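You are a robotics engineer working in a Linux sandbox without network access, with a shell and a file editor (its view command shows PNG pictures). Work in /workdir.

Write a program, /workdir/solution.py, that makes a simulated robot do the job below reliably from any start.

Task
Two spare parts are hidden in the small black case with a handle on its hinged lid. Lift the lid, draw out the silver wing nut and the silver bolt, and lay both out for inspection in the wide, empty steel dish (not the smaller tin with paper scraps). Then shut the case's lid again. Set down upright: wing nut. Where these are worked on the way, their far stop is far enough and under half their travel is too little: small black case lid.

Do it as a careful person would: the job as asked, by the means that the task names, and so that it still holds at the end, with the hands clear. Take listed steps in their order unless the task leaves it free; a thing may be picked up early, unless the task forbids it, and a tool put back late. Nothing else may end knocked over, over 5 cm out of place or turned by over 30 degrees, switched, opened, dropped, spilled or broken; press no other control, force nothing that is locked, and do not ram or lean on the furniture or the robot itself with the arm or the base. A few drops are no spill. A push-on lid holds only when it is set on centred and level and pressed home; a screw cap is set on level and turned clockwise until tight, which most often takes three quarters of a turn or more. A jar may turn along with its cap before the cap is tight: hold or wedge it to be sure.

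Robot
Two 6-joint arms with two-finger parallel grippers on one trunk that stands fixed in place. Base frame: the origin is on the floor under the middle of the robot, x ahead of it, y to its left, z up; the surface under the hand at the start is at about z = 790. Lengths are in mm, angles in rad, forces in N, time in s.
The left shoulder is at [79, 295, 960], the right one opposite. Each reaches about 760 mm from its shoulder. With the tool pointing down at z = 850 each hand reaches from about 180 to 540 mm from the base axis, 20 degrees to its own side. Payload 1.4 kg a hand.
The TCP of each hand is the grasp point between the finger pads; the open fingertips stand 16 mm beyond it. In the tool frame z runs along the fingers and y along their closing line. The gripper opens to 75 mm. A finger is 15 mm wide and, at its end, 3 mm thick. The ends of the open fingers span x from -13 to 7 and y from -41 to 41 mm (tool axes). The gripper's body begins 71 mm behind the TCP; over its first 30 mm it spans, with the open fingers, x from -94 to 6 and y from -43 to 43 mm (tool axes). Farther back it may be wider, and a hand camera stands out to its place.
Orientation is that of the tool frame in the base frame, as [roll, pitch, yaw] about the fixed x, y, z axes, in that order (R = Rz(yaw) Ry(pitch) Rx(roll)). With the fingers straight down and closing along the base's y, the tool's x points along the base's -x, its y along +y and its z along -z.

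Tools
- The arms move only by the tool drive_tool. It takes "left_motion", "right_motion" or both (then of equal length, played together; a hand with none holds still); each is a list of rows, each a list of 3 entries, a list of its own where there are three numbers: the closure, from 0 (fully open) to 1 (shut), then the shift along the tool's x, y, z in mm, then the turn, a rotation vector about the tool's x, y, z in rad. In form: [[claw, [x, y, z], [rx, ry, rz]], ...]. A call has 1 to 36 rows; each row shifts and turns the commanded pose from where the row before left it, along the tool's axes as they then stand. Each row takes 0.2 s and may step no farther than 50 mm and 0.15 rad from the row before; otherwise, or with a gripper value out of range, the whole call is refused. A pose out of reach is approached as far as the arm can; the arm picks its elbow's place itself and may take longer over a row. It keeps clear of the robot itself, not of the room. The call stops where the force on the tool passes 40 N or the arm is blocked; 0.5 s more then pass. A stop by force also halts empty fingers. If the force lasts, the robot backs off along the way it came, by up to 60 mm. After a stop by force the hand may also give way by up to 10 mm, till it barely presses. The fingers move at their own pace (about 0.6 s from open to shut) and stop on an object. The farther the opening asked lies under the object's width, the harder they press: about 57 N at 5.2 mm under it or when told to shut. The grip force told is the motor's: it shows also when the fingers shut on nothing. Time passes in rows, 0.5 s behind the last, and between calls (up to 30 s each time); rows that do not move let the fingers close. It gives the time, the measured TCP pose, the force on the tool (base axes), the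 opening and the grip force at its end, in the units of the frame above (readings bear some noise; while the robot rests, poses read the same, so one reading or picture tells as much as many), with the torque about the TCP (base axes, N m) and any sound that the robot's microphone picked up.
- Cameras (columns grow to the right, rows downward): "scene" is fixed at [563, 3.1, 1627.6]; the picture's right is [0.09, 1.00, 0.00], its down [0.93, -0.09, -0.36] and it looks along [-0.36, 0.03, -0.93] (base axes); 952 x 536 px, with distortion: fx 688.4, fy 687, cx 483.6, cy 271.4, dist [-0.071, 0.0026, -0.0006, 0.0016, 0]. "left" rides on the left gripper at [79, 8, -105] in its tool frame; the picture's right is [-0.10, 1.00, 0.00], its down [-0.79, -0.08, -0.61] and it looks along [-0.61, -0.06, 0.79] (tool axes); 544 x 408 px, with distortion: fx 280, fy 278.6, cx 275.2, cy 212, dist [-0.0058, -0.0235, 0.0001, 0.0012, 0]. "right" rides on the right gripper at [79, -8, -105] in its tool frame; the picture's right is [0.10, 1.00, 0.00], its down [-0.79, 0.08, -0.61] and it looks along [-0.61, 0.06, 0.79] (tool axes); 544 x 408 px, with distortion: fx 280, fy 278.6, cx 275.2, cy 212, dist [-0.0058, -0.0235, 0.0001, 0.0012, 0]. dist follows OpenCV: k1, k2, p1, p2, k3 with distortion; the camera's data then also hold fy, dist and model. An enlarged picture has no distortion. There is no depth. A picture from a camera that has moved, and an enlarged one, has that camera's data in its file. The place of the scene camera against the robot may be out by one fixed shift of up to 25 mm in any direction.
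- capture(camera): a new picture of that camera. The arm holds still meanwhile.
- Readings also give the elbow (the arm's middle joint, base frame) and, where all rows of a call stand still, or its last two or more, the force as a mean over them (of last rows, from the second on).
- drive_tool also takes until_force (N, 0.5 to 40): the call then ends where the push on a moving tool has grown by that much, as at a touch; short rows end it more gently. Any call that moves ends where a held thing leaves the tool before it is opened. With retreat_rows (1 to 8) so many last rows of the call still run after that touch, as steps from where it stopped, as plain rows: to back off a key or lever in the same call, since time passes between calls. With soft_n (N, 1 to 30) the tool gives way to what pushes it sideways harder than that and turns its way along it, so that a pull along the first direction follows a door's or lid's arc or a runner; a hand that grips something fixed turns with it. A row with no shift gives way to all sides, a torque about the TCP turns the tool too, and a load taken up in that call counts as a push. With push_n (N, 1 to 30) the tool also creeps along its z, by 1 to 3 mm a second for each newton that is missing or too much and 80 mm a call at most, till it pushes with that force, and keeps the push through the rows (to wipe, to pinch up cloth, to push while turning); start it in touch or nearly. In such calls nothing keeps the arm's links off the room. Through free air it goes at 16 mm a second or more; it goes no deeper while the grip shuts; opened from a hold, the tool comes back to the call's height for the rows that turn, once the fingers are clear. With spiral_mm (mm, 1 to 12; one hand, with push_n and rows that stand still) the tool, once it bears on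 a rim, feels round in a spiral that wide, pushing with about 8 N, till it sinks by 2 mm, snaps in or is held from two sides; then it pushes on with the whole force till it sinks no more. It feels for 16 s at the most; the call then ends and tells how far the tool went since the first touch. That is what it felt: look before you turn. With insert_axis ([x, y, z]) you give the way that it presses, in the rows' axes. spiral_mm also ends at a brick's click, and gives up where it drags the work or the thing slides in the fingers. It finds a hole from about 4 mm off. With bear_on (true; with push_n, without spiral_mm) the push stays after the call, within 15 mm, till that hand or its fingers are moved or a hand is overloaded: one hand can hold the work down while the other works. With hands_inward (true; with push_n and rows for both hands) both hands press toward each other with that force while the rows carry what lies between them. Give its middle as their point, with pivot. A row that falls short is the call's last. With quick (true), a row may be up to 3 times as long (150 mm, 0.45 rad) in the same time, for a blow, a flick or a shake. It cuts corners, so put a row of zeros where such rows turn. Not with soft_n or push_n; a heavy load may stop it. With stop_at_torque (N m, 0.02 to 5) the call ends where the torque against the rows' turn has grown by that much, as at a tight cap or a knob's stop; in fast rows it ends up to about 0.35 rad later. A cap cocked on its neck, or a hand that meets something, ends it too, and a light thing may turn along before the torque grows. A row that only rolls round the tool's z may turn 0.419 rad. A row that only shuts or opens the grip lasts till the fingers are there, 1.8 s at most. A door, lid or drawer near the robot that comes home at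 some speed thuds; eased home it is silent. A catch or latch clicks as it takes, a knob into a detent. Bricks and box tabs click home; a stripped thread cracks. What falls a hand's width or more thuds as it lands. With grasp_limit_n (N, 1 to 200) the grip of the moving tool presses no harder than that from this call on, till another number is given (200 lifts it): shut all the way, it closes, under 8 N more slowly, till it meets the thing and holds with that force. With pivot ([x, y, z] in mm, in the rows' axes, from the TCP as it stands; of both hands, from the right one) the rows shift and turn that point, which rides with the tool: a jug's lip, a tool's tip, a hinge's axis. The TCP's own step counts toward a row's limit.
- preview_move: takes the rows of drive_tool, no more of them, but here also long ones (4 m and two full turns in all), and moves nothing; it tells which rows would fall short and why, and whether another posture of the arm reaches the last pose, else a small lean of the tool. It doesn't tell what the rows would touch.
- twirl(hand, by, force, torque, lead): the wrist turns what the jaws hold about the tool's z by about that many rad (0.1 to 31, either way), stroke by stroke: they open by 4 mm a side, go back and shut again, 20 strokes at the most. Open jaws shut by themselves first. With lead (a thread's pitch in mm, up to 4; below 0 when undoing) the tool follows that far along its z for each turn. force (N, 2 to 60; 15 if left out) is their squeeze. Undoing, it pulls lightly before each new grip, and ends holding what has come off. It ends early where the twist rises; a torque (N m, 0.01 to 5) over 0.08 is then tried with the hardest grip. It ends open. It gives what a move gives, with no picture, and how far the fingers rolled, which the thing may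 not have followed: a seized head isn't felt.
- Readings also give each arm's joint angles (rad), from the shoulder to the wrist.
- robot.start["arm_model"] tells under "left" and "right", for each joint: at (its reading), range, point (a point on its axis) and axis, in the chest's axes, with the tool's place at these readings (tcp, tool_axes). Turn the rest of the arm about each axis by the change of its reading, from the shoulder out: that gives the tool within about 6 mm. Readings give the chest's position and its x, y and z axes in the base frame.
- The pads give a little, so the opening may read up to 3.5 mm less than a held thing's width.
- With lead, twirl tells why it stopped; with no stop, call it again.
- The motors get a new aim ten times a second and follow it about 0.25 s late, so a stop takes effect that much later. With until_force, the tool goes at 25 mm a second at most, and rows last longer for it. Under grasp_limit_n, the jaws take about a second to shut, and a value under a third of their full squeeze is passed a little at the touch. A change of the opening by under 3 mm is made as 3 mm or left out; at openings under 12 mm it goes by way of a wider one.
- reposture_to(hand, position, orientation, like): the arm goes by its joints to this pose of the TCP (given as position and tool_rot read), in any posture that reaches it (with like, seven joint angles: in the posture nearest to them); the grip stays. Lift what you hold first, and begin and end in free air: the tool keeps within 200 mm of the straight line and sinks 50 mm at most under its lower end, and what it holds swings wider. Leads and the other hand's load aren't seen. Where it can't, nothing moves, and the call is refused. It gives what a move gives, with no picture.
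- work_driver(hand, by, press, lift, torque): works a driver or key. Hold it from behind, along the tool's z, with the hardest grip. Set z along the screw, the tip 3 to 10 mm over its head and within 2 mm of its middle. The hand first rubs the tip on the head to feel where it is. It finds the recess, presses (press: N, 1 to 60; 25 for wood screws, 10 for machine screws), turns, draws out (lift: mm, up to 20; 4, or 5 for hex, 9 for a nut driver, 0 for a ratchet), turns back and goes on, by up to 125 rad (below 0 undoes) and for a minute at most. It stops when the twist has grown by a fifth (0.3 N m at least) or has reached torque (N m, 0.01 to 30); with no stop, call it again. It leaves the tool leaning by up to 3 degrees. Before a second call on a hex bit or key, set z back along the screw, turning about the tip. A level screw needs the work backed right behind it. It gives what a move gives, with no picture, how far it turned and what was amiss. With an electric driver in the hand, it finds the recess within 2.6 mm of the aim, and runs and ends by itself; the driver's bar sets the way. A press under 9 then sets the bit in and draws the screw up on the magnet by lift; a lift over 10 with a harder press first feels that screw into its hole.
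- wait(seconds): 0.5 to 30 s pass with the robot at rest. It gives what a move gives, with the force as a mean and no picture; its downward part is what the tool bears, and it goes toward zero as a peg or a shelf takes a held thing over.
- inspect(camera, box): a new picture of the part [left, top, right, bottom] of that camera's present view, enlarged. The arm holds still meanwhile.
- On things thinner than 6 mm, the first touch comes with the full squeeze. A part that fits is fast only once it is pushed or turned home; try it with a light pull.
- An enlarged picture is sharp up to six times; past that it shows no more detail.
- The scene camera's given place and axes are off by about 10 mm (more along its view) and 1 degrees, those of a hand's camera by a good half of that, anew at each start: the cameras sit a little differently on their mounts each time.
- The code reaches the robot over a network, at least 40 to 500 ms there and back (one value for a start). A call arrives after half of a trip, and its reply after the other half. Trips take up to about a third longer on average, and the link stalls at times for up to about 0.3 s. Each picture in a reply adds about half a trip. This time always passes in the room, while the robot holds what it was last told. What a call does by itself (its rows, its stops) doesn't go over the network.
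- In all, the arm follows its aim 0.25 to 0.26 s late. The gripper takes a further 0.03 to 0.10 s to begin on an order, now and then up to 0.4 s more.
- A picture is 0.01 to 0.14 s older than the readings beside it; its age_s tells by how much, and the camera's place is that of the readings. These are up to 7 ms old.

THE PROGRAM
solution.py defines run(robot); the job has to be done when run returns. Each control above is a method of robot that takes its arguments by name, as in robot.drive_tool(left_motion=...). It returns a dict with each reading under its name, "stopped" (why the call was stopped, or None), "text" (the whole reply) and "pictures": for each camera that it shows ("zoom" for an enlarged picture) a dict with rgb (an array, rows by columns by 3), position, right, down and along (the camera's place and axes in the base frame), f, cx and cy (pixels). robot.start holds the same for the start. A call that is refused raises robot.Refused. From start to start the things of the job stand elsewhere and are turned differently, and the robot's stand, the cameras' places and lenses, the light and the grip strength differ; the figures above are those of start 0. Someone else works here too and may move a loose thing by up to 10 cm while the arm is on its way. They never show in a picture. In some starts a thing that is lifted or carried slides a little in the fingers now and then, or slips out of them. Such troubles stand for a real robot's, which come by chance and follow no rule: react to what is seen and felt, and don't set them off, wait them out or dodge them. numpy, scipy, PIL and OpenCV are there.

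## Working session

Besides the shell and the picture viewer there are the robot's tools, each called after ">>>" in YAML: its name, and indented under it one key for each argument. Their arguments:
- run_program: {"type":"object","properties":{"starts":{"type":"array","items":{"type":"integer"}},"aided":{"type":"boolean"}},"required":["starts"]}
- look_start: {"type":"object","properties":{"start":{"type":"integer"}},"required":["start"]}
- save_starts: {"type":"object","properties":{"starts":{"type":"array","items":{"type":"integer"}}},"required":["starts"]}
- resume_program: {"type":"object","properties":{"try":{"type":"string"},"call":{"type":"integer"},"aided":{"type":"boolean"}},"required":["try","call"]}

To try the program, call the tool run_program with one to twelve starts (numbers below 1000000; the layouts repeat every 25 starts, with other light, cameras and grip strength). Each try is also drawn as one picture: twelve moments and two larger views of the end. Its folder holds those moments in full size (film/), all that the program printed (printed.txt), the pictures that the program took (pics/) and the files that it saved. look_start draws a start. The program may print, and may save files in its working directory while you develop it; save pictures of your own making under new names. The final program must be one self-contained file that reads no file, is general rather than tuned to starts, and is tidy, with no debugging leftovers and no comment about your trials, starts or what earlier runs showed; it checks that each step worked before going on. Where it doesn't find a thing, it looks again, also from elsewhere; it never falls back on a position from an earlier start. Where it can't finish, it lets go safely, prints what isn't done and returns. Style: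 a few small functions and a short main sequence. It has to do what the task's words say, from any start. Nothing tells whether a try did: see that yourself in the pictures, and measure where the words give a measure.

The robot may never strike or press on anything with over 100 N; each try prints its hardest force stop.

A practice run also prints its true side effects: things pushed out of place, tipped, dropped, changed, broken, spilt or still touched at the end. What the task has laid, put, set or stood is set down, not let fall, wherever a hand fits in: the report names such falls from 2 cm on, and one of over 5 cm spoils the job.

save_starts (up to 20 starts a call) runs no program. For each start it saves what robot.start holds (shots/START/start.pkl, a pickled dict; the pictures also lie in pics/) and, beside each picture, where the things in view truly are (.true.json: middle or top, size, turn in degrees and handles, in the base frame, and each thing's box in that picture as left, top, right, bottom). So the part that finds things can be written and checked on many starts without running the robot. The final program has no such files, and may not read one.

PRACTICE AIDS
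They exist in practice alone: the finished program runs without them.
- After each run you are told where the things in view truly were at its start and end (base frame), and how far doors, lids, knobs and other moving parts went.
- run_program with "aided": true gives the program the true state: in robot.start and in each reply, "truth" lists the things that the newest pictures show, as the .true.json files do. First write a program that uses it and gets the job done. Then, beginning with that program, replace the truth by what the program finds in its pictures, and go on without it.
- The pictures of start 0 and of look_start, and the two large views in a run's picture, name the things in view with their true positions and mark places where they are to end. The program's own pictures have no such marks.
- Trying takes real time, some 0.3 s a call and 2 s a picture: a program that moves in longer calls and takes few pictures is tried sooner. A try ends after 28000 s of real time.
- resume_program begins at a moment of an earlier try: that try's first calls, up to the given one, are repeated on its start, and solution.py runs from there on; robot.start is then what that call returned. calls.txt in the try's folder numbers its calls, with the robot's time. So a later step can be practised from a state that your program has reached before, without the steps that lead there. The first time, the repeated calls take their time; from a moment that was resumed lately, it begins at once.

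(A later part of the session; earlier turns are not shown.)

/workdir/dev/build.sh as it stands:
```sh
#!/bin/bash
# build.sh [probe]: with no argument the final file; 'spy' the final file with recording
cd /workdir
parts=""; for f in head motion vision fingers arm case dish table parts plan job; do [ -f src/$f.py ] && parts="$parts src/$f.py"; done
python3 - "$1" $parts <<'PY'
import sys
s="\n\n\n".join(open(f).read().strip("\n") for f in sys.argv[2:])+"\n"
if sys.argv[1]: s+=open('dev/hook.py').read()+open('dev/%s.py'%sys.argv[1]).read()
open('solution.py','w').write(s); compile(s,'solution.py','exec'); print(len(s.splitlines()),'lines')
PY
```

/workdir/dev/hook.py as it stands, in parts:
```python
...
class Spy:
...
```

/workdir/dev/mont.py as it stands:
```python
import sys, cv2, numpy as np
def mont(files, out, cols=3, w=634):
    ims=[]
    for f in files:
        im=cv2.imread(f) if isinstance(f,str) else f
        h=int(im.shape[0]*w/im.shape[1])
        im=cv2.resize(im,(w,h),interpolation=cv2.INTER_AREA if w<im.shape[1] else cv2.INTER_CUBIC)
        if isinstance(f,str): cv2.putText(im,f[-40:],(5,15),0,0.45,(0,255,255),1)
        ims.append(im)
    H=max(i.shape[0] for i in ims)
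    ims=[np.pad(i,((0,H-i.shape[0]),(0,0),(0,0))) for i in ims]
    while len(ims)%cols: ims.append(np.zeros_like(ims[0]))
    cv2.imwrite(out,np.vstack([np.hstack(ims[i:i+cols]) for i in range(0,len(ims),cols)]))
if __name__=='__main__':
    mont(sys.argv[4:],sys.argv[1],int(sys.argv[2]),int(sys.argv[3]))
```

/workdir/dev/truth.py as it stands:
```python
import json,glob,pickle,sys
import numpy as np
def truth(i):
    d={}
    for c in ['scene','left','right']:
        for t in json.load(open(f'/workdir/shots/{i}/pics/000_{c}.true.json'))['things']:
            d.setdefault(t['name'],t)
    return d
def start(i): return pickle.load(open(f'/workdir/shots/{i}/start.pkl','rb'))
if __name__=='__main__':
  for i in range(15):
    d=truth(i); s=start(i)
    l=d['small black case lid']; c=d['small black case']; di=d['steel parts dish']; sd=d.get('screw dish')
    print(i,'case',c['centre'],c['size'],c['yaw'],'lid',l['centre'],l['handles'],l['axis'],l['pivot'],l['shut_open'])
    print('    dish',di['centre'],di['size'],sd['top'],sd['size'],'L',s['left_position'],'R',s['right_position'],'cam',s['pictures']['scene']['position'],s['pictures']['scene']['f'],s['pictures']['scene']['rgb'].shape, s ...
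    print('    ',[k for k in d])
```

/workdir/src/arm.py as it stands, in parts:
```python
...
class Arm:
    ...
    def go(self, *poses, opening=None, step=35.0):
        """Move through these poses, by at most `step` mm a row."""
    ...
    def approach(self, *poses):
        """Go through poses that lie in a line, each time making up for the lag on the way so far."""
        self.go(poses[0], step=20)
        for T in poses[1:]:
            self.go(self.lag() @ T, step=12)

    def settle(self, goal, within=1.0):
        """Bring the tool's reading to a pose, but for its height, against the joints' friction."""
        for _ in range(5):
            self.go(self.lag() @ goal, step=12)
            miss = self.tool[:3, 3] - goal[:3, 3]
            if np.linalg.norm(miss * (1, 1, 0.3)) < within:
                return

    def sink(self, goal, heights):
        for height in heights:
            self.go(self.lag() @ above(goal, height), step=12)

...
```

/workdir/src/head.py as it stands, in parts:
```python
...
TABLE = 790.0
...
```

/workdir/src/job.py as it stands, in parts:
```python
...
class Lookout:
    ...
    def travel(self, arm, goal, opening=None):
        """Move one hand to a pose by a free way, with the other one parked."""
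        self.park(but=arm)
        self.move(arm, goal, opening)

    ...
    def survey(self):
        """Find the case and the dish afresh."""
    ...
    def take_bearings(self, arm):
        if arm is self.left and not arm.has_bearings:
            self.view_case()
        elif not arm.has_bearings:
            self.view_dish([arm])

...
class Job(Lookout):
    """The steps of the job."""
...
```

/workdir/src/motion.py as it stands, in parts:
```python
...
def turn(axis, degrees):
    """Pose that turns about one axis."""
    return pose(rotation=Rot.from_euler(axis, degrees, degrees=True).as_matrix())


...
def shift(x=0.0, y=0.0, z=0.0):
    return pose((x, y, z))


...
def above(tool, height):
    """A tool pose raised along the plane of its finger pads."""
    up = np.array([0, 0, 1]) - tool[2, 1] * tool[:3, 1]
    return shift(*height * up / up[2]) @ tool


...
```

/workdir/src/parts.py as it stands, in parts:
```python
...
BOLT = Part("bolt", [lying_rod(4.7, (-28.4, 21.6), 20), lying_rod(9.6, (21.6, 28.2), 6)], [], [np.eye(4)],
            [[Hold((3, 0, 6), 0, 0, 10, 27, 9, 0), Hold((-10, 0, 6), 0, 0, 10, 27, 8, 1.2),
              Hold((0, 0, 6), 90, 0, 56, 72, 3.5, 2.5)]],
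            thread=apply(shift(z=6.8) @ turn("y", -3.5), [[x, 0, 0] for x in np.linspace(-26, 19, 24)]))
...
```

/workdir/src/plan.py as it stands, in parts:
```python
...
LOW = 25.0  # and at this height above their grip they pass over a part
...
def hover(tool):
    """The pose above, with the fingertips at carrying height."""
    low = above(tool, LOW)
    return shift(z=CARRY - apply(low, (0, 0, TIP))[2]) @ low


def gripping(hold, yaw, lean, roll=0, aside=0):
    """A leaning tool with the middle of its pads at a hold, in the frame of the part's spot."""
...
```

```bash
cd /workdir && cat runs/022_start7/log.txt | cut -c1-200; echo; cat runs/022_start2/log.txt | cut -c1-200
```

```text
> survey  call 0
> locate wing nut call 3
> view_case  call 3
  case left 1.0 0 [ 26.8 -40.   14.9]
> raise_by_handle  call 5
  case left 1.0 0 [-10.9   0.4   8. ]
> lead_handle  call 10
  case left 0.98 46 [ 11.6   4.7 -12.7]
   lidtruth 47.4 [450.0, 100.0, 808.0]
> lead_handle  call 12
   lidtruth 76.8 [450.0, 100.0, 808.0]
   lidtruth 77.1 [450.0, 100.0, 808.0]
> swing_by_edge  call 15
  case left 0.93 78 [ 2.4 -5.5  3. ]
   lidtruth 100.0 [451.0, 100.0, 808.0]
> view_case  call 20
  case left 0.98 101 [ 0.6 -0.2  0.1]
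  part wing nut case 32 None 0.81 [460.9  39.8 796. ] 88 0
  part bolt case 32 None 0.55 [464.6 104.1 792.5] 90 0
grasp wing nut right (0, 0, 5) [-171.7   14.9 -177.9] [ 415.6 -180.2] 0
> pick wing nut call 24
> view_dish  call 24
  dish right 0.94 [ 11.4 -18.3  -2.6]
  case right 0.69 107 [-21.9  31.   -3.7]
   truth [('wing nut', [451.0, 65.0, 804.0], -90.0, 0, [794.0, 813.0]), ('bolt', [451.0, 130.0, 803.0], -90.0, 0, [794.0, 811.0])]
Trouble: the case is not where it was.
> survey  call 30
grasp wing nut right (0, 0, 5) [-171.7   14.9 -177.9] [ 415.8 -180.2] 0
> pick wing nut call 32
> view_dish  call 32
  dish right 0.93 [-0.2  2.7  0.2]
  case right 0.85 100 [ 6.2 -7.8 -0.7]
  part wing nut case 24 0 0.74 [438.7  70.9 795. ] 91 0
  part wing nut case 8 0 0.75 [441.   70.3 794.4] 87 0
  reading [-2.8 -0.4 -2.6]
  part wing nut case 8 0 0.64 [441.8  68.1 796.5] 85 0
  miss [-4.3  0.7 -0.2]
  part wing nut case 8 0 0.68 [439.5  70.6 796. ] 84 0
  reading [ 1.4 -0.5 -1.8]
  part wing nut case 8 0 0.63 [441.1  69.2 795.2] 85 0
  miss [-0.1  1.3 -2.4]
  grip 11.5
  lifted 11.5
   truth [('wing nut', [443.0, 60.0, 846.0], -97.0, 6, [835.0, 856.0]), ('bolt', [455.0, 130.0, 803.0], -88.0, 0, [794.0, 811.0])]
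> place  call 65
  dish right 0.91 [ 4.  -0.4 -0.8]
  touched 0.5 [-1.2  0.2 -0.3] 11.5
  part wing nut dish 18 None 0.69 [ 422.2 -179.4  805.2] 19 0
   truth [('wing nut', [438.0, -192.0, 814.0], -160.0, 0, [804.0, 823.0]), ('bolt', [455.0, 130.0, 803.0], -88.0, 0, [794.0, 811.0])]
grasp bolt left (3, 0, 6) [176.    5.   -0.3] [380. -20.] 0
> pick bolt call 76
> view_case  call 76
  case left 0.99 100 [ 28.6 -31.9  -1.3]
  case left 0.95 99 [-2.9  6.5 -3.5]
  part bolt case 24 0 0.59 [436.5 141.9 791.3] 92 0
  part bolt case 8 0 0.58 [433.2 144.  791.5] 93 0
  reading [-0.6  0.  -0.7]
  part bolt case 8 0 0.48 [429.6 148.  792.6] 89 0
  miss [-4.3  3.1  1.4]
  grip 8.3
  lifted 8.3
   truth [('wing nut', [438.0, -192.0, 814.0], -160.0, 0, [804.0, 823.0]), ('bolt', [451.0, 134.0, 854.0], -86.0, 1, [845.0, 863.0])]
> place  call 94
  touched -2.6 [1.4 1.9 2.5] 8.3
  part bolt table 18 None 0.55 [404.5 -27.2 789.7] 7 0
   truth [('wing nut', [438.0, -192.0, 814.0], -160.0, 0, [804.0, 823.0]), ('bolt', [410.0, -21.0, 798.0], 17.0, 60, [785.0, 812.0])]
grasp bolt right (3, 0, 6) [180.   5. 180.] [ 421.1 -224.6] 0
> pick bolt call 104
  part bolt table 24 0 0.48 [409.7 -12.  788.3] 13 0
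   truth [('wing nut', [438.0, -192.0, 814.0], -160.0, 0, [804.0, 823.0]), ('bolt', [410.0, -21.0, 798.0], 17.0, 60, [785.0, 812.0])]
Trouble: the bolt has been moved.
> survey  call 108
grasp bolt right (3, 0, 6) [180.  15. 180.] [ 415.5 -224.2] 0
> pick bolt call 110
> view_dish  call 110
  dish right 0.97 [-0.7 -4.2  1.3]
  part bolt table 24 0 0.45 [406.1  -9.3 787.7] 15 0
  part bolt table 8 0 0.39 [412.6  -5.5 787.7] 13 0
  reading [-1.9  0.2 -2.4]
  part bolt table 8 0 0.34 [417.6  -5.2 787.3] 16 0
  miss [-1.9  0.2 -2.4]
  grip 8.3
  lifted 8.3
   truth [('wing nut', [438.0, -192.0, 814.0], -160.0, 0, [804.0, 823.0]), ('bolt', [405.0, -26.0, 850.0], 16.0, 62, [835.0, 864.0])]
> place  call 129
  dish right 0.87 [ 4.2  4.7 -1.7]
  touched 0.4 [-0.6  0.1 -0.3] 8.3
  part bolt dish 18 None 0.64 [ 407.7 -221.5  799.5] 180 0
   truth [('wing nut', [438.0, -192.0, 814.0], -160.0, 0, [804.0, 823.0]), ('bolt', [417.0, -238.0, 812.0], 3.0, 60, [799.0, 826.0])]
> view_case  call 140
  case left 0.99 100 [ 2.  -6.8  0.9]
> swing_by_edge  call 143
  case left 0.99 101 [-0.3  4.8 -1.1]
   lidtruth 75.9 [461.0, 100.0, 808.0]
> view_case  call 148
  case left 0.92 77 [-1.  -6.2  4.5]
> lower_by_handle  call 150
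  case left 0.99 76 [ 4.4  7.8 -1.9]
> lead_handle  call 154
  case left 0.96 14 [-6.5 -3.1  4.2]
   lidtruth 26.9 [464.0, 100.0, 808.0]
> lead_handle  call 156
   [call 157 heard: thud]
   lidtruth -0.0 [467.0, 100.0, 808.0]
   lidtruth -0.0 [467.0, 100.0, 808.0]
> view_case  call 160
  case left 1.0 0 [ 8.  -3.9  0.8]
> review  call 162
> view_dish  call 162
  dish right 0.92 [-1.9 -3.2  2. ]
  part wing nut dish 14 None 0.69 [ 419.9 -176.8  806.2] 20 0
  part bolt dish 14 None 0.65 [ 400.3 -221.6  802.3] -180 0
Done.
cpu 40

> survey  call 0
> locate wing nut call 3
> view_case  call 3
  case left 1.0 0 [ 14.8 -22.9   2.1]
> raise_by_handle  call 5
  case left 1.0 0 [-0.   0.2  1.9]
> lead_handle  call 10
  case left 0.98 48 [ 2.5  5.2 -2.6]
   lidtruth 47.8 [450.0, 150.0, 808.0]
> lead_handle  call 12
   lidtruth 77.8 [450.0, 150.0, 808.0]
   lidtruth 77.9 [450.0, 150.0, 808.0]
> swing_by_edge  call 15
  case left 0.94 79 [-0.5 -4.2 -0.1]
   lidtruth 100.0 [452.0, 149.0, 808.0]
> view_case  call 20
  case left 0.99 100 [ 0.1 -1.9  0.9]
  part wing nut case 32 None 0.84 [436.7 127.2 795.5] 89 0
  part bolt case 32 None 0.66 [438.5 191.6 792.8] 90 0
grasp wing nut left (0, 0, 5) [175.6  24.9  -1.9] [385.4 -86.1] 0
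> pick wing nut call 24
  case left 0.91 97 [ 1.1  0.8 -2.9]
  part wing nut case 24 0 0.85 [439.  128.  795.6] 86 0
  part wing nut case 8 0 0.75 [438.2 130.1 796.3] 85 0
  reading [-1.6 -0.7 -0.5]
  part wing nut case 8 0 0.73 [439.2 140.2 800.1] 86 0
  miss [-8.7 -1.2  7.6]
  part wing nut case 8 0 0.76 [439.2 136.7 801.3] 87 0
  reading [ 4.5  1.5 -1.3]
  part wing nut case 8 0 0.76 [439.5 143.1 802. ] 89 0
  miss [-0.9  1.6  2.4]
  grip 11.3
  lifted 2.0
   truth [('wing nut', [447.0, 110.0, 845.0], -92.0, 0, [835.0, 854.0]), ('bolt', [451.0, 179.0, 803.0], -90.0, 0, [794.0, 811.0])]
> place  call 50
  dish left 0.93 [-4.7  0.8  6.4]
  touched 0.8 [-4.8 -0.9  1.4] 2.0
  part wing nut dish 18 None 0.66 [393.9 -98.6 805.3] -37 0
   truth [('wing nut', [414.0, -114.0, 814.0], -39.0, 0, [804.0, 823.0]), ('bolt', [451.0, 179.0, 803.0], -90.0, 0, [794.0, 811.0])]
grasp bolt left (3, 0, 6) [176.    5.   -0.3] [360.  40.] 0
> pick bolt call 61
  case left 0.93 100 [-0.2  3.2 -3.8]
  part bolt case 24 0 0.64 [438.5 196.9 794.7] 91 0
  part bolt case 8 0 0.65 [438.5 200.1 795.2] 91 0
  reading [0.4 0.3 2.7]
  part bolt case 8 0 0.5 [438.5 200.2 793.6] 91 0
  miss [0.1 0.4 1.2]
  grip 8.6
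  lifted 8.6
   truth [('wing nut', [414.0, -114.0, 814.0], -39.0, 0, [804.0, 823.0]), ('bolt', [446.0, 182.0, 853.0], -89.0, 1, [844.0, 862.0])]
> place  call 77
  touched -0.4 [-1.  -0.9  0.5] 8.6
  part bolt table 18 None 0.53 [359.5  35.3 791.4] 140 0
   truth [('wing nut', [414.0, -114.0, 814.0], -39.0, 0, [804.0, 823.0]), ('bolt', [379.0, 22.0, 799.0], -40.0, 0, [790.0, 807.0])]
grasp bolt right (3, 0, 6) [180.   5. 180.] [ 381. -129.] 0
> pick bolt call 87
> view_dish  call 87
  dish right 0.93 [ 18.5 -16.9  -0.4]
  part bolt table 24 0 0.56 [360.8  42.7 790.2] 143 0
  part bolt table 8 0 0.6 [366.9  38.2 790. ] 144 0
  reading [-0.6 -0.3 -1.6]
  part bolt table 8 0 0.63 [361.2  40.6 786. ] 145 0
  miss [ 5.1 -1.5 -6.1]
  part bolt table 8 0 0.61 [360.1  40.5 788.2] 142 0
  reading [-5.1 -1.1 -2.8]
  part bolt table 8 0 0.61 [356.7  45.2 785.5] 144 0
  miss [ 0.2  0.4 -6. ]
  part bolt table 8 0 0.65 [352.   40.7 786.7] 141 0
  reading [-4.5 -0.2 -3.3]
  part bolt table 8 0 0.65 [357.4  38.8 787.4] 143 0
  miss [-9.9  1.4 -2.1]
  part bolt table 8 0 0.65 [355.7  37.6 788.5] 140 0
  reading [-1.1 -1.4 -1.9]
  part bolt table 8 0 0.7 [358.3  32.9 791.5] 144 0
  miss [-5.6 -3.8  1.6]
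  grip 8.6
  lifted 8.6
   truth [('wing nut', [414.0, -114.0, 814.0], -39.0, 0, [804.0, 823.0]), ('bolt', [368.0, 10.0, 850.0], -44.0, 2, [840.0, 859.0])]
> place  call 143
  dish right 0.88 [-3.7  0.4  2. ]
  touched -3.1 [ 0.7 -0.5  3. ] 8.6
  part bolt dish 18 None 0.62 [ 372.2 -127.2  805.3] -21 0
   truth [('wing nut', [414.0, -114.0, 814.0], -39.0, 0, [804.0, 823.0]), ('bolt', [395.0, -143.0, 813.0], 156.0, 0, [804.0, 821.0])]
> view_case  call 154
  case left 0.98 101 [ 3.1 -3.6 -1.1]
> swing_by_edge  call 157
  case left 0.99 101 [ 1.4  4.  -0.1]
   lidtruth 73.6 [455.0, 149.0, 808.0]
> view_case  call 162
  case left 0.95 75 [-0.9 -3.3  0.3]
> lower_by_handle  call 164
  case left 0.94 74 [2.5 5.9 1.7]
> lead_handle  call 168
  case left 1.0 18 [-1.1 -3.6  1.7]
   lidtruth 22.4 [456.0, 149.0, 808.0]
> lead_handle  call 170
   [call 171 heard: thud]
   lidtruth -0.0 [457.0, 149.0, 808.0]
   lidtruth -0.0 [457.0, 149.0, 808.0]
> view_case  call 174
  case left 0.99 0 [ 0.8 -2.  -2.5]
> review  call 176
> view_dish  call 176
  dish right 0.95 [ 2.3 -0.4 -1. ]
  part wing nut dish 14 None 0.68 [392.  -99.5 805.2] -35 0
  part bolt dish 14 None 0.65 [ 375.2 -129.4  804.9] -20 0
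Done.
cpu 26
```

```bash
cd /workdir && cat dev/sh.py dev/tr.py dev/base.py; python3 dev/tr.py runs/022_start2 0 60
```

```text
from base import *
# sh.py run_dir idx cols width
def loadd(d):
    out=[]
    with open('/workdir/runs/'+d+'/shots.pkl','rb') as f:
        while True:
            try: out.append(pickle.load(f))
            except EOFError: return out
if __name__=='__main__':
    S=loadd(sys.argv[1]); idx=eval(sys.argv[2]) if sys.argv[2]!='all' else range(len(S))
    mont([label(S[i]['pic']['rgb'][...,::-1].copy(),f"{i} c{S[i]['call']} {S[i]['tag']}") for i in idx if i<len(S)],'m.png',int(sys.argv[3]),int(sys.argv[4])); print(len(S))
from base import *
S=loadd(sys.argv[1])
for i,s in enumerate(S):
    if i<int(sys.argv[2]) or i>int(sys.argv[3]): continue
    t=s['truth']; g=lambda n:(t[n]['centre'],t[n].get('yaw'),t[n].get('tilt')) if n in t else None
    print(i,s['call'],s['tag'],s['cam'],s['tool'][:3,3].round(1) if 'tool' in s else '',(s['aim']-s['tool'])[:3,3].round(1) if 'tool' in s else '',g('small black case'),g('wing nut'),g('bolt'))
import sys,pickle,glob,os,time
for f in 'head motion vision fingers arm case dish table parts plan job'.split():
    if os.path.exists(f'/workdir/src/{f}.py'): exec(compile(open(f'/workdir/src/{f}.py').read(),f'/workdir/src/{f}.py','exec'))
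np.set_printoptions(precision=2,suppress=True,linewidth=170)
from mont import mont
from truth import truth,start
def canvas(view,k=2,gamma=0.7):
    im=(255*(np.clip(view.rgb[...,::-1],0,255)/255)**gamma).astype(np.uint8)
    return cv2.resize(im,None,fx=k,fy=k,interpolation=cv2.INTER_CUBIC)
def dots(im,px,col,k=2,r=1):
    for u in np.reshape(px,(-1,2)):
        if np.abs(u).max()<5000: cv2.circle(im,tuple(int(round(v*16)) for v in (u+.5)*k-.5),int(r*16),col,-1,cv2.LINE_AA,4)
def label(im,t): cv2.putText(im,str(t),(5,int(im.shape[1]/22)),0,im.shape[1]/750,(0,255,255),max(1,im.shape[1]//500)); return im
def draw_case(v,C,a,k=2):
    im=canvas(v,k); b,l,n=case_outline(v,C,a); px=v.project(apply(C,np.vstack([b,apply(lid_frame(a),l)])))
    ok=sample(v.clear,px)>.99; dots(im,px[ok],(0,0,255),k,1.5); return im
def load(run):
    d=glob.glob(f'/workdir/runs/{int(run):03d}_*')[0]; out=[]
    with open(d+'/shots.pkl','rb') as f:
        while True:
            try: out.append(pickle.load(f))
            except EOFError: return out
def view_of(s):
    v=View(s['pic'])
    if s['cam']!='scene':
        v.tool=s['tool']; v.camera=v.tool@s['mount']; hide_hand(v,s['opening'])
    return v
def loadd(d):
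    out=[]
    with open('/workdir/runs/'+d+'/shots.pkl','rb') as f:
        while True:
            try: out.append(pickle.load(f))
            except EOFError: return out
def true_case(s):
    c=s['truth']['small black case']; return shift(*c['centre'][:2],790)@turn('z',c['yaw']+90)
def true_lid(s): return s['truth']['small black case lid']['now']
def draw_dish(v,D,k=2):
    im=canvas(v,k,.9); p,n=dish_lines(v,D); px=v.project(apply(D,p)); dots(im,px[sample(v.clear,px)>.99],(0,0,255),k,1.5); return im
def crop(im,v,P,k,half):
    u=(v.project(P)*k).astype(int); u=np.clip(u,0,im.shape[1::-1]); im=np.pad(im,((half,half),(half,half),(0,0))); return im[u[1]:u[1]+2*half,u[0]:u[0]+2*half].copy()
def true_dish(s): return shift(*s['truth']['steel parts dish']['centre'][:2],790)
def draw_part(im,v,part,spot,rest,k=1,col=(0,0,255)):
    F=spot@part.rests[rest]; p,n=part.lines(v,F); dots(im,v.project(apply(F,p)),col,k,1.2); return imTraceback (most recent call last):
  File "/workdir/dev/tr.py", line 2, in <module>
    S=loadd(sys.argv[1])
  File "/workdir/dev/base.py", line 30, in loadd
    with open('/workdir/runs/'+d+'/shots.pkl','rb') as f:
         ~~~~^^^^^^^^^^^^^^^^^^^^^^^^^^^^^^^^^^^^^^
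FileNotFoundError: [Errno 2] No such file or directory: '/workdir/runs/runs/022_start2/shots.pkl'
```

```bash
cd /workdir/dev && export OMP_NUM_THREADS=1 OPENBLAS_NUM_THREADS=1; python3 tr.py 022_start2 0 60 | cut -c1-220; python3 sh.py 022_start2 "range(9,15)" 3 640
```

```text
0 3 survey  scene   ([450.0, 150.0, 808.0], -90.0, 0) None None
1 5 view_case  left [432.1 160.6 944.7] [ 2.9 -2.7  0.3] ([450.0, 150.0, 808.0], -90.0, 0) None None
2 7 raise_by_handle  left [399.1 168.8 900. ] [ 0.9 -1.5  3.4] ([450.0, 150.0, 808.0], -90.0, 0) None None
3 12 lead_handle  left [481.6 165.3 887.8] [ 4.6 -1.  -1.5] ([450.0, 150.0, 808.0], -90.0, 0) None None
4 17 swing_by_edge  left [451.6 173.9 941.1] [-1.  -0.9  5.3] ([450.0, 150.0, 808.0], -90.0, 0) ([450.0, 115.0, 804.0], -90.0, 0) ([450.0, 180.0, 803.0], -90.0, 0)
5 22 view_case  left [437.5 163.4 942.7] [-0.7  0.1  2.4] ([452.0, 149.0, 808.0], -90.0, 0) ([452.0, 114.0, 804.0], -90.0, 0) ([451.0, 179.0, 803.0], -90.0, 0)
6 23 view_case  left [437.5 163.4 941.7] [-0.7  0.1  2.4] ([452.0, 149.0, 808.0], -90.0, 0) ([452.0, 114.0, 804.0], -90.0, 0) ([451.0, 179.0, 803.0], -90.0, 0)
7 24 view_case  left [437.5 163.4 941.7] [-0.7  0.1  2.4] ([452.0, 149.0, 808.0], -90.0, 0) ([452.0, 114.0, 804.0], -90.0, 0) ([451.0, 179.0, 803.0], -90.0, 0)
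8 26 pick wing nut left [432.5 137.8 869.5] [ 2.2 -3.3 -1.3] ([452.0, 149.0, 808.0], -90.0, 0) ([452.0, 114.0, 804.0], -90.0, 0) ([451.0, 179.0, 803.0], -90.0, 0)
9 27 pick wing nut left [432.5 137.8 872.4] [ 2.2 -3.3 -1.3] ([452.0, 149.0, 808.0], -90.0, 0) ([452.0, 114.0, 804.0], -90.0, 0) ([451.0, 179.0, 803.0], -90.0, 0)
10 31 pick wing nut left [438.3 134.7 837.3] [-1.7 -1.6 -6.2] ([452.0, 149.0, 808.0], -90.0, 0) ([452.0, 114.0, 804.0], -90.0, 0) ([451.0, 179.0, 803.0], -90.0, 0)
11 39 pick wing nut left [437.5 136.7 814.3] [ 0.7 -1.2 -9.7] ([452.0, 149.0, 808.0], -90.0, 0) ([452.0, 114.0, 804.0], -90.0, 0) ([451.0, 179.0, 803.0], -90.0, 0)
12 41 pick wing nut left [432.8 138.5 839.2] [ 3.6 -2.9  6.4] ([452.0, 149.0, 808.0], -90.0, 0) ([452.0, 114.0, 804.0], -90.0, 0) ([451.0, 179.0, 803.0], -90.0, 0)
13 48 pick wing nut left [440.9 148.8 817.3] [-1.5 -0.3 -5.3] ([452.0, 149.0, 808.0], -90.0, 0) ([452.0, 114.0, 804.0], -90.0, 0) ([451.0, 179.0, 803.0], -90.0, 0)
14 52 place  left [378.2 -80.1 870.4] [ 2.  -1.7 -1.9] ([452.0, 149.0, 808.0], -90.0, 0) ([412.0, -110.0, 855.0], -39.0, 2) ([451.0, 179.0, 803.0], -90.0, 0)
15 61 place  left [373.7 -78.  858.1] [ 2.6 -2.2 10.4] ([452.0, 149.0, 808.0], -90.0, 0) ([414.0, -114.0, 814.0], -39.0, 0) ([451.0, 179.0, 803.0], -90.0, 0)
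16 63 pick bolt left [437.7 195.7 865.4] [0.5 2.5 4.4] ([452.0, 149.0, 808.0], -90.0, 0) ([414.0, -114.0, 814.0], -39.0, 0) ([451.0, 179.0, 803.0], -90.0, 0)
17 64 pick bolt left [437.7 195.7 869.2] [0.5 2.5 4.4] ([452.0, 149.0, 808.0], -90.0, 0) ([414.0, -114.0, 814.0], -39.0, 0) ([451.0, 179.0, 803.0], -90.0, 0)
18 68 pick bolt left [436.4 203.2 835.3] [ 0.1  0.1 -6.1] ([452.0, 149.0, 808.0], -90.0, 0) ([414.0, -114.0, 814.0], -39.0, 0) ([451.0, 179.0, 803.0], -90.0, 0)
19 75 pick bolt left [438.2 205.6 808.8] [-0.6  1.6 -6. ] ([452.0, 149.0, 808.0], -90.0, 0) ([414.0, -114.0, 814.0], -39.0, 0) ([451.0, 179.0, 803.0], -90.0, 0)
20 87 place  left [354.1  49.5 862.6] [ 2.5 -4.5  7.3] ([455.0, 149.0, 808.0], -91.0, 0) ([414.0, -114.0, 814.0], -39.0, 0) ([379.0, 22.0, 799.0], -40.0, 0)
21 90 view_dish  right [ 391.4 -107.8  928.5] [ 0.3  0.5 -3.5] ([455.0, 149.0, 808.0], -91.0, 0) ([414.0, -114.0, 814.0], -39.0, 0) ([379.0, 22.0, 799.0], -40.0, 0)
22 92 view_dish  right [361.1  31.6 872.5] [-2.5  4.4 -2.6] ([455.0, 149.0, 808.0], -91.0, 0) ([414.0, -114.0, 814.0], -39.0, 0) ([379.0, 22.0, 799.0], -40.0, 0)
23 96 view_dish  right [358.9  42.7 829.8] [-2.2  1.  -5.4] ([455.0, 149.0, 808.0], -91.0, 0) ([414.0, -114.0, 814.0], -39.0, 0) ([379.0, 22.0, 799.0], -40.0, 0)
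24 106 view_dish  right [365.8  39.3 808.1] [ -1.   -1.2 -10.9] ([455.0, 149.0, 808.0], -91.0, 0) ([414.0, -114.0, 814.0], -39.0, 0) ([379.0, 22.0, 799.0], -40.0, 0)
25 108 view_dish  right [362.5  34.8 828.3] [2.3 3.3 9.9] ([455.0, 149.0, 808.0], -91.0, 0) ([414.0, -114.0, 814.0], -39.0, 0) ([379.0, 22.0, 799.0], -40.0, 0)
26 118 view_dish  right [356.2  45.1 807.9] [ -5.7  -5.7 -22.1] ([455.0, 149.0, 808.0], -91.0, 0) ([414.0, -114.0, 814.0], -39.0, 0) ([379.0, 22.0, 799.0], -40.0, 0)
27 120 view_dish  right [348.1  34.6 816.1] [ 2.4  4.8 10.7] ([455.0, 149.0, 808.0], -91.0, 0) ([414.0, -114.0, 814.0], -39.0, 0) ([375.0, 18.0, 799.0], -43.0, 0)
28 130 view_dish  right [348.   44.1 806.9] [ -5.3  -3.1 -37.8] ([455.0, 149.0, 808.0], -91.0, 0) ([414.0, -114.0, 814.0], -39.0, 0) ([375.0, 18.0, 799.0], -43.0, 0)
29 132 view_dish  right [346.1  42.2 808.8] [-3.4 -1.2  1.3] ([455.0, 149.0, 808.0], -91.0, 0) ([414.0, -114.0, 814.0], -39.0, 0) ([375.0, 18.0, 799.0], -43.0, 0)
30 141 view_dish  right [355.   40.  806.9] [ -3.   -5.8 -35.8] ([455.0, 149.0, 808.0], -91.0, 0) ([414.0, -114.0, 814.0], -39.0, 0) ([374.0, 16.0, 799.0], -39.0, 0)
31 145 place  right [ 381.4 -127.9  864.9] [ 1.3 -0.2  5. ] ([455.0, 149.0, 808.0], -91.0, 0) ([414.0, -114.0, 814.0], -39.0, 0) ([397.0, -141.0, 857.0], 156.0, 3)
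32 154 place  right [ 375.  -132.   862.6] [1.7 4.6 7.4] ([455.0, 149.0, 808.0], -91.0, 0) ([414.0, -114.0, 814.0], -39.0, 0) ([395.0, -143.0, 813.0], 156.0, 0)
33 157 view_case  left [436.2 171.5 943.7] [ 2.5 -5.   1.4] ([455.0, 149.0, 808.0], -91.0, 0) ([414.0, -114.0, 814.0], -39.0, 0) ([395.0, -143.0, 813.0], 156.0, 0)
34 159 swing_by_edge  left [486.1 169.8 947.3] [ 1.7 -4.2 -2.2] ([455.0, 149.0, 808.0], -91.0, 0) ([414.0, -114.0, 814.0], -39.0, 0) ([395.0, -143.0, 813.0], 156.0, 0)
35 164 view_case  left [443.4 165.3 942.5] [-1.8  1.   2.5] ([455.0, 149.0, 808.0], -91.0, 0) ([414.0, -114.0, 814.0], -39.0, 0) ([395.0, -143.0, 813.0], 156.0, 0)
36 166 lower_by_handle  left [503.6 165.9 948.2] [ 2.6 -0.9 -3.1] ([455.0, 149.0, 808.0], -91.0, 0) ([414.0, -114.0, 814.0], -39.0, 0) ([395.0, -143.0, 813.0], 156.0, 0)
37 170 lead_handle  left [465.9 169.2 878.6] [ 2.5 -0.4  7. ] ([456.0, 149.0, 808.0], -91.0, 0) ([414.0, -114.0, 814.0], -39.0, 0) ([395.0, -143.0, 813.0], 156.0, 0)
38 176 view_case  left [440.2 166.1 947.4] [ 1.6 -1.  -2.4] ([457.0, 149.0, 808.0], -90.0, 0) ([414.0, -114.0, 814.0], -39.0, 0) ([395.0, -143.0, 813.0], 156.0, 0)
39 179 view_dish  right [ 389.7 -110.7  926.4] [-1.7  3.7 -1.4] ([457.0, 149.0, 808.0], -90.0, 0) ([414.0, -114.0, 814.0], -39.0, 0) ([395.0, -143.0, 813.0], 156.0, 0)
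40 180 view_dish  right [ 389.7 -110.7  927.4] [-1.7  3.7 -1.4] ([457.0, 149.0, 808.0], -90.0, 0) ([414.0, -114.0, 814.0], -39.0, 0) ([395.0, -143.0, 813.0], 156.0, 0)
41 181 view_dish  right [ 389.7 -110.7  927.4] [-1.7  3.7 -1.4] ([457.0, 149.0, 808.0], -90.0, 0) ([414.0, -114.0, 814.0], -39.0, 0) ([395.0, -143.0, 813.0], 156.0, 0)
42
```

View /workdir/dev/m.png

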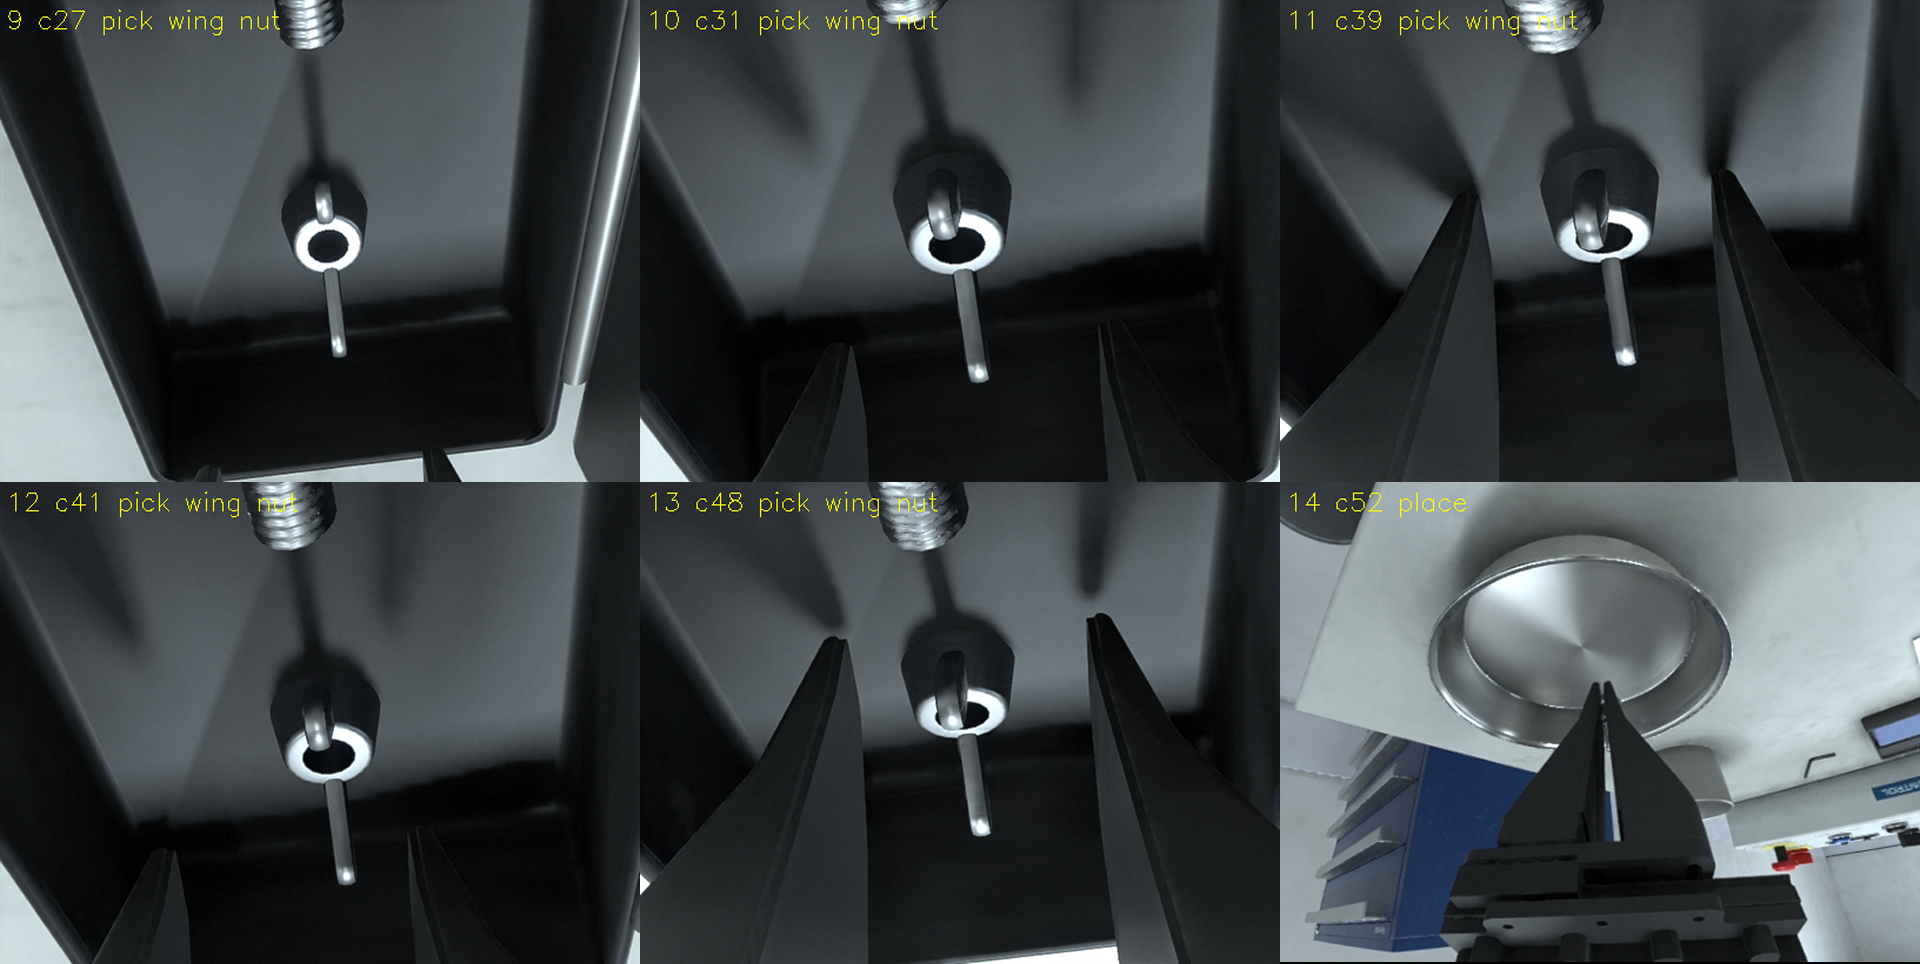

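```bash
cd /workdir && cat > dev/probe.py <<'E'
def run(robot):
    self=job=Job(Spy(robot)); job.survey()
    c=job.bench.case[:3,3]
    for arm,(dx,dy),yaw,lean in [(job.left,(-80,-120),-90,15),(job.left,(-60,130),0,5),(job.left,(-80,-120),-40,-20),(job.right,(-80,-120),40,15),(job.right,(-60,-330),0,-5),(job.right,(-80,-120),90,25)]:
        p=np.array([c[0]+dx,c[1]+dy,TABLE])
        if not len(job.bench.free): continue
        f=np.array(job.bench.free); p[:2]=f[np.linalg.norm(f-p[:2],axis=1).argmin()]
        goal=shift(*p)@turn('z',yaw)@gripping(BOLT.holds[0][0],0,lean)
        try:
            job.take_bearings(arm); job.travel(arm,hover(goal),27)
            arm.approach(hover(goal), above(goal, LOW + 12), above(goal, LOW)); arm.settle(above(goal,LOW))
            out=[(25,arm.lag()[2,3])]
            for h in (18,12):
                arm.sink(goal,[h]); out.append((h,arm.lag()[2,3]))
            lag=arm.lag()
            for h in range(9,-22,-3):
                arm.go(lag@above(goal,h)); out.append((h,arm.lag()[2,3]))
                if arm.lag()[2,3]<lag[2,3]-9: break
            print(arm.side,p,yaw,lean,' '.join('%d:%.1f'%o for o in out))
            arm.go(above(arm.aim,LOW),hover(arm.aim),step=12)
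        except Trouble as e: print(e)
E
dev/build.sh probe
```

```text
1490 lines
```

>>> run_program:
  starts: [7,2,30,34]
  aided: true

```text
start 7: the program crashed; ended at 6 s after 3 calls; force stops 0; side effects: none; picture: runs/023_start7/film.png
truly, at the start (base frame, mm): small black case lid middle [451.0, 100.0, 835.0], turned to -0.0 degrees (shut 0.0, open 100.0); screw dish top [435.0, -217.0, 804.0], turned -121.0 degrees; small black case middle [450.0, 100.0, 808.0], turned -90.0 degrees; steel parts dish middle [435.0, -217.0, 811.0], turned -121.0 degrees; short white plate middle [615.0, 330.0, 795.0], turned 1.0 degrees; batch card middle [615.0, 40.0, 791.0], turned -87.0 degrees; liner paper wad middle [610.0, -241.0, 801.0]
truly, at the end (base frame, mm): small black case lid middle [451.0, 100.0, 835.0], turned to -0.0 degrees (shut 0.0, open 100.0); screw dish top [435.0, -217.0, 804.0], turned -121.0 degrees; steel parts dish middle [435.0, -217.0, 811.0], turned -121.0 degrees
truly, parts that move: small black case lid turns from 0 (shut) to 100 (open) degrees: -0 at the start, -0 to -0 on the way, -0 at the end
Traceback (most recent call last):
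  File "solution.py", line 1473, in run
    for arm,(dx,dy),yaw,lean in [(job.left,(-80,-120),-90,15),(job.left,(-60,130),0,5),(job.left,(-80,-120),-40,-20),(job.right,(-80,-120),40,15),(job.right,(-60,-330),0,-5),(job.right,(-80,-120),90,25)]:
                                                                                                                      ^^^^^^^^^
AttributeError: 'Job' object has no attribute 'right'

start 2: the program crashed; ended at 6 s after 3 calls; force stops 0; side effects: none; picture: runs/023_start2/film.png
truly, at the start (base frame, mm): small black case lid middle [451.0, 150.0, 835.0], turned to -0.0 degrees (shut 0.0, open 100.0); screw dish top [410.0, -122.0, 804.0], turned -172.0 degrees; steel parts dish middle [410.0, -122.0, 811.0], turned -172.0 degrees; small black case middle [450.0, 150.0, 808.0], turned -90.0 degrees; short white plate middle [615.0, 380.0, 795.0], turned 1.0 degrees; batch card middle [615.0, 90.0, 791.0], turned -87.0 degrees; liner paper wad middle [610.0, -191.0, 801.0]; scrap tin middle [630.0, -200.0, 820.0], turned -90.0 degrees
truly, at the end (base frame, mm): small black case lid middle [451.0, 150.0, 835.0], turned to -0.0 degrees (shut 0.0, open 100.0); screw dish top [410.0, -122.0, 804.0], turned -172.0 degrees; steel parts dish middle [410.0, -122.0, 811.0], turned -172.0 degrees; small black case middle [450.0, 150.0, 808.0], turned -90.0 degrees
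truly, parts that move: small black case lid turns from 0 (shut) to 100 (open) degrees: -0 at the start, -0 to -0 on the way, -0 at the end
Traceback (most recent call last):
  File "solution.py", line 1473, in run
    for arm,(dx,dy),yaw,lean in [(job.left,(-80,-120),-90,15),(job.left,(-60,130),0,5),(job.left,(-80,-120),-40,-20),(job.right,(-80,-120),40,15),(job.right,(-60,-330),0,-5),(job.right,(-80,-120),90,25)]:
                                                                                                                      ^^^^^^^^^
AttributeError: 'Job' object has no attribute 'right'

start 30: the program crashed; ended at 6 s after 3 calls; force stops 0; side effects: none; picture: runs/023_start30/film.png
truly, at the start (base frame, mm): small black case lid middle [451.0, 100.0, 835.0], turned to -0.0 degrees (shut 0.0, open 100.0); screw dish top [395.0, -87.0, 804.0], turned 57.0 degrees; steel parts dish middle [395.0, -87.0, 811.0], turned 57.0 degrees; small black case middle [450.0, 100.0, 808.0], turned -90.0 degrees; batch card middle [615.0, 40.0, 791.0], turned -87.0 degrees; liner paper wad middle [610.0, -241.0, 801.0]; short white plate middle [615.0, 330.0, 795.0], turned 1.0 degrees; scrap tin middle [630.0, -250.0, 820.0], turned -90.0 degrees
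truly, at the end (base frame, mm): small black case lid middle [451.0, 100.0, 835.0], turned to -0.0 degrees (shut 0.0, open 100.0); screw dish top [395.0, -87.0, 804.0], turned 57.0 degrees; steel parts dish middle [395.0, -87.0, 811.0], turned 57.0 degrees
truly, parts that move: small black case lid turns from 0 (shut) to 100 (open) degrees: -0 at the start, -0 to -0 on the way, -0 at the end
Traceback (most recent call last):
  File "solution.py", line 1473, in run
    for arm,(dx,dy),yaw,lean in [(job.left,(-80,-120),-90,15),(job.left,(-60,130),0,5),(job.left,(-80,-120),-40,-20),(job.right,(-80,-120),40,15),(job.right,(-60,-330),0,-5),(job.right,(-80,-120),90,25)]:
                                                                                                                      ^^^^^^^^^
AttributeError: 'Job' object has no attribute 'right'

start 34: the program crashed; ended at 6 s after 3 calls; force stops 0; side effects: none; picture: runs/023_start34/film.png
truly, at the start (base frame, mm): small black case lid middle [400.0, 100.0, 835.0], turned to -0.0 degrees (shut 0.0, open 100.0); screw dish top [361.0, -253.0, 804.0], turned 68.0 degrees; small black case middle [400.0, 100.0, 808.0], turned -90.0 degrees; steel parts dish middle [361.0, -253.0, 811.0], turned 68.0 degrees; short white plate middle [565.0, 330.0, 795.0], turned 1.0 degrees; batch card middle [565.0, 40.0, 791.0], turned -87.0 degrees; liner paper wad middle [560.0, -240.0, 801.0]; scrap tin middle [580.0, -250.0, 820.0], turned -90.0 degrees; liner paper wad middle [578.0, -270.0, 803.0]; liner paper wad middle [599.0, -243.0, 799.0]; rubber stamp middle [710.0, 80.0, 829.0], turned -90.0 degrees
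truly, at the end (base frame, mm): small black case lid middle [400.0, 100.0, 835.0], turned to -0.0 degrees (shut 0.0, open 100.0); screw dish top [361.0, -253.0, 804.0], turned 68.0 degrees; steel parts dish middle [361.0, -253.0, 811.0], turned 68.0 degrees; short white plate middle [565.0, 330.0, 795.0], turned 1.0 degrees; small black case middle [400.0, 100.0, 808.0], turned -90.0 degrees
truly, parts that move: small black case lid turns from 0 (shut) to 100 (open) degrees: -0 at the start, -0 to -0 on the way, -0 at the end
Traceback (most recent call last):
  File "solution.py", line 1473, in run
    for arm,(dx,dy),yaw,lean in [(job.left,(-80,-120),-90,15),(job.left,(-60,130),0,5),(job.left,(-80,-120),-40,-20),(job.right,(-80,-120),40,15),(job.right,(-60,-330),0,-5),(job.right,(-80,-120),90,25)]:
                                                                                                                      ^^^^^^^^^
AttributeError: 'Job' object has no attribute 'right'
```

```bash
cd /workdir && sed -i 's/job.right/job.arms[1]/g' dev/probe.py && dev/build.sh probe
```

```text
1490 lines
```

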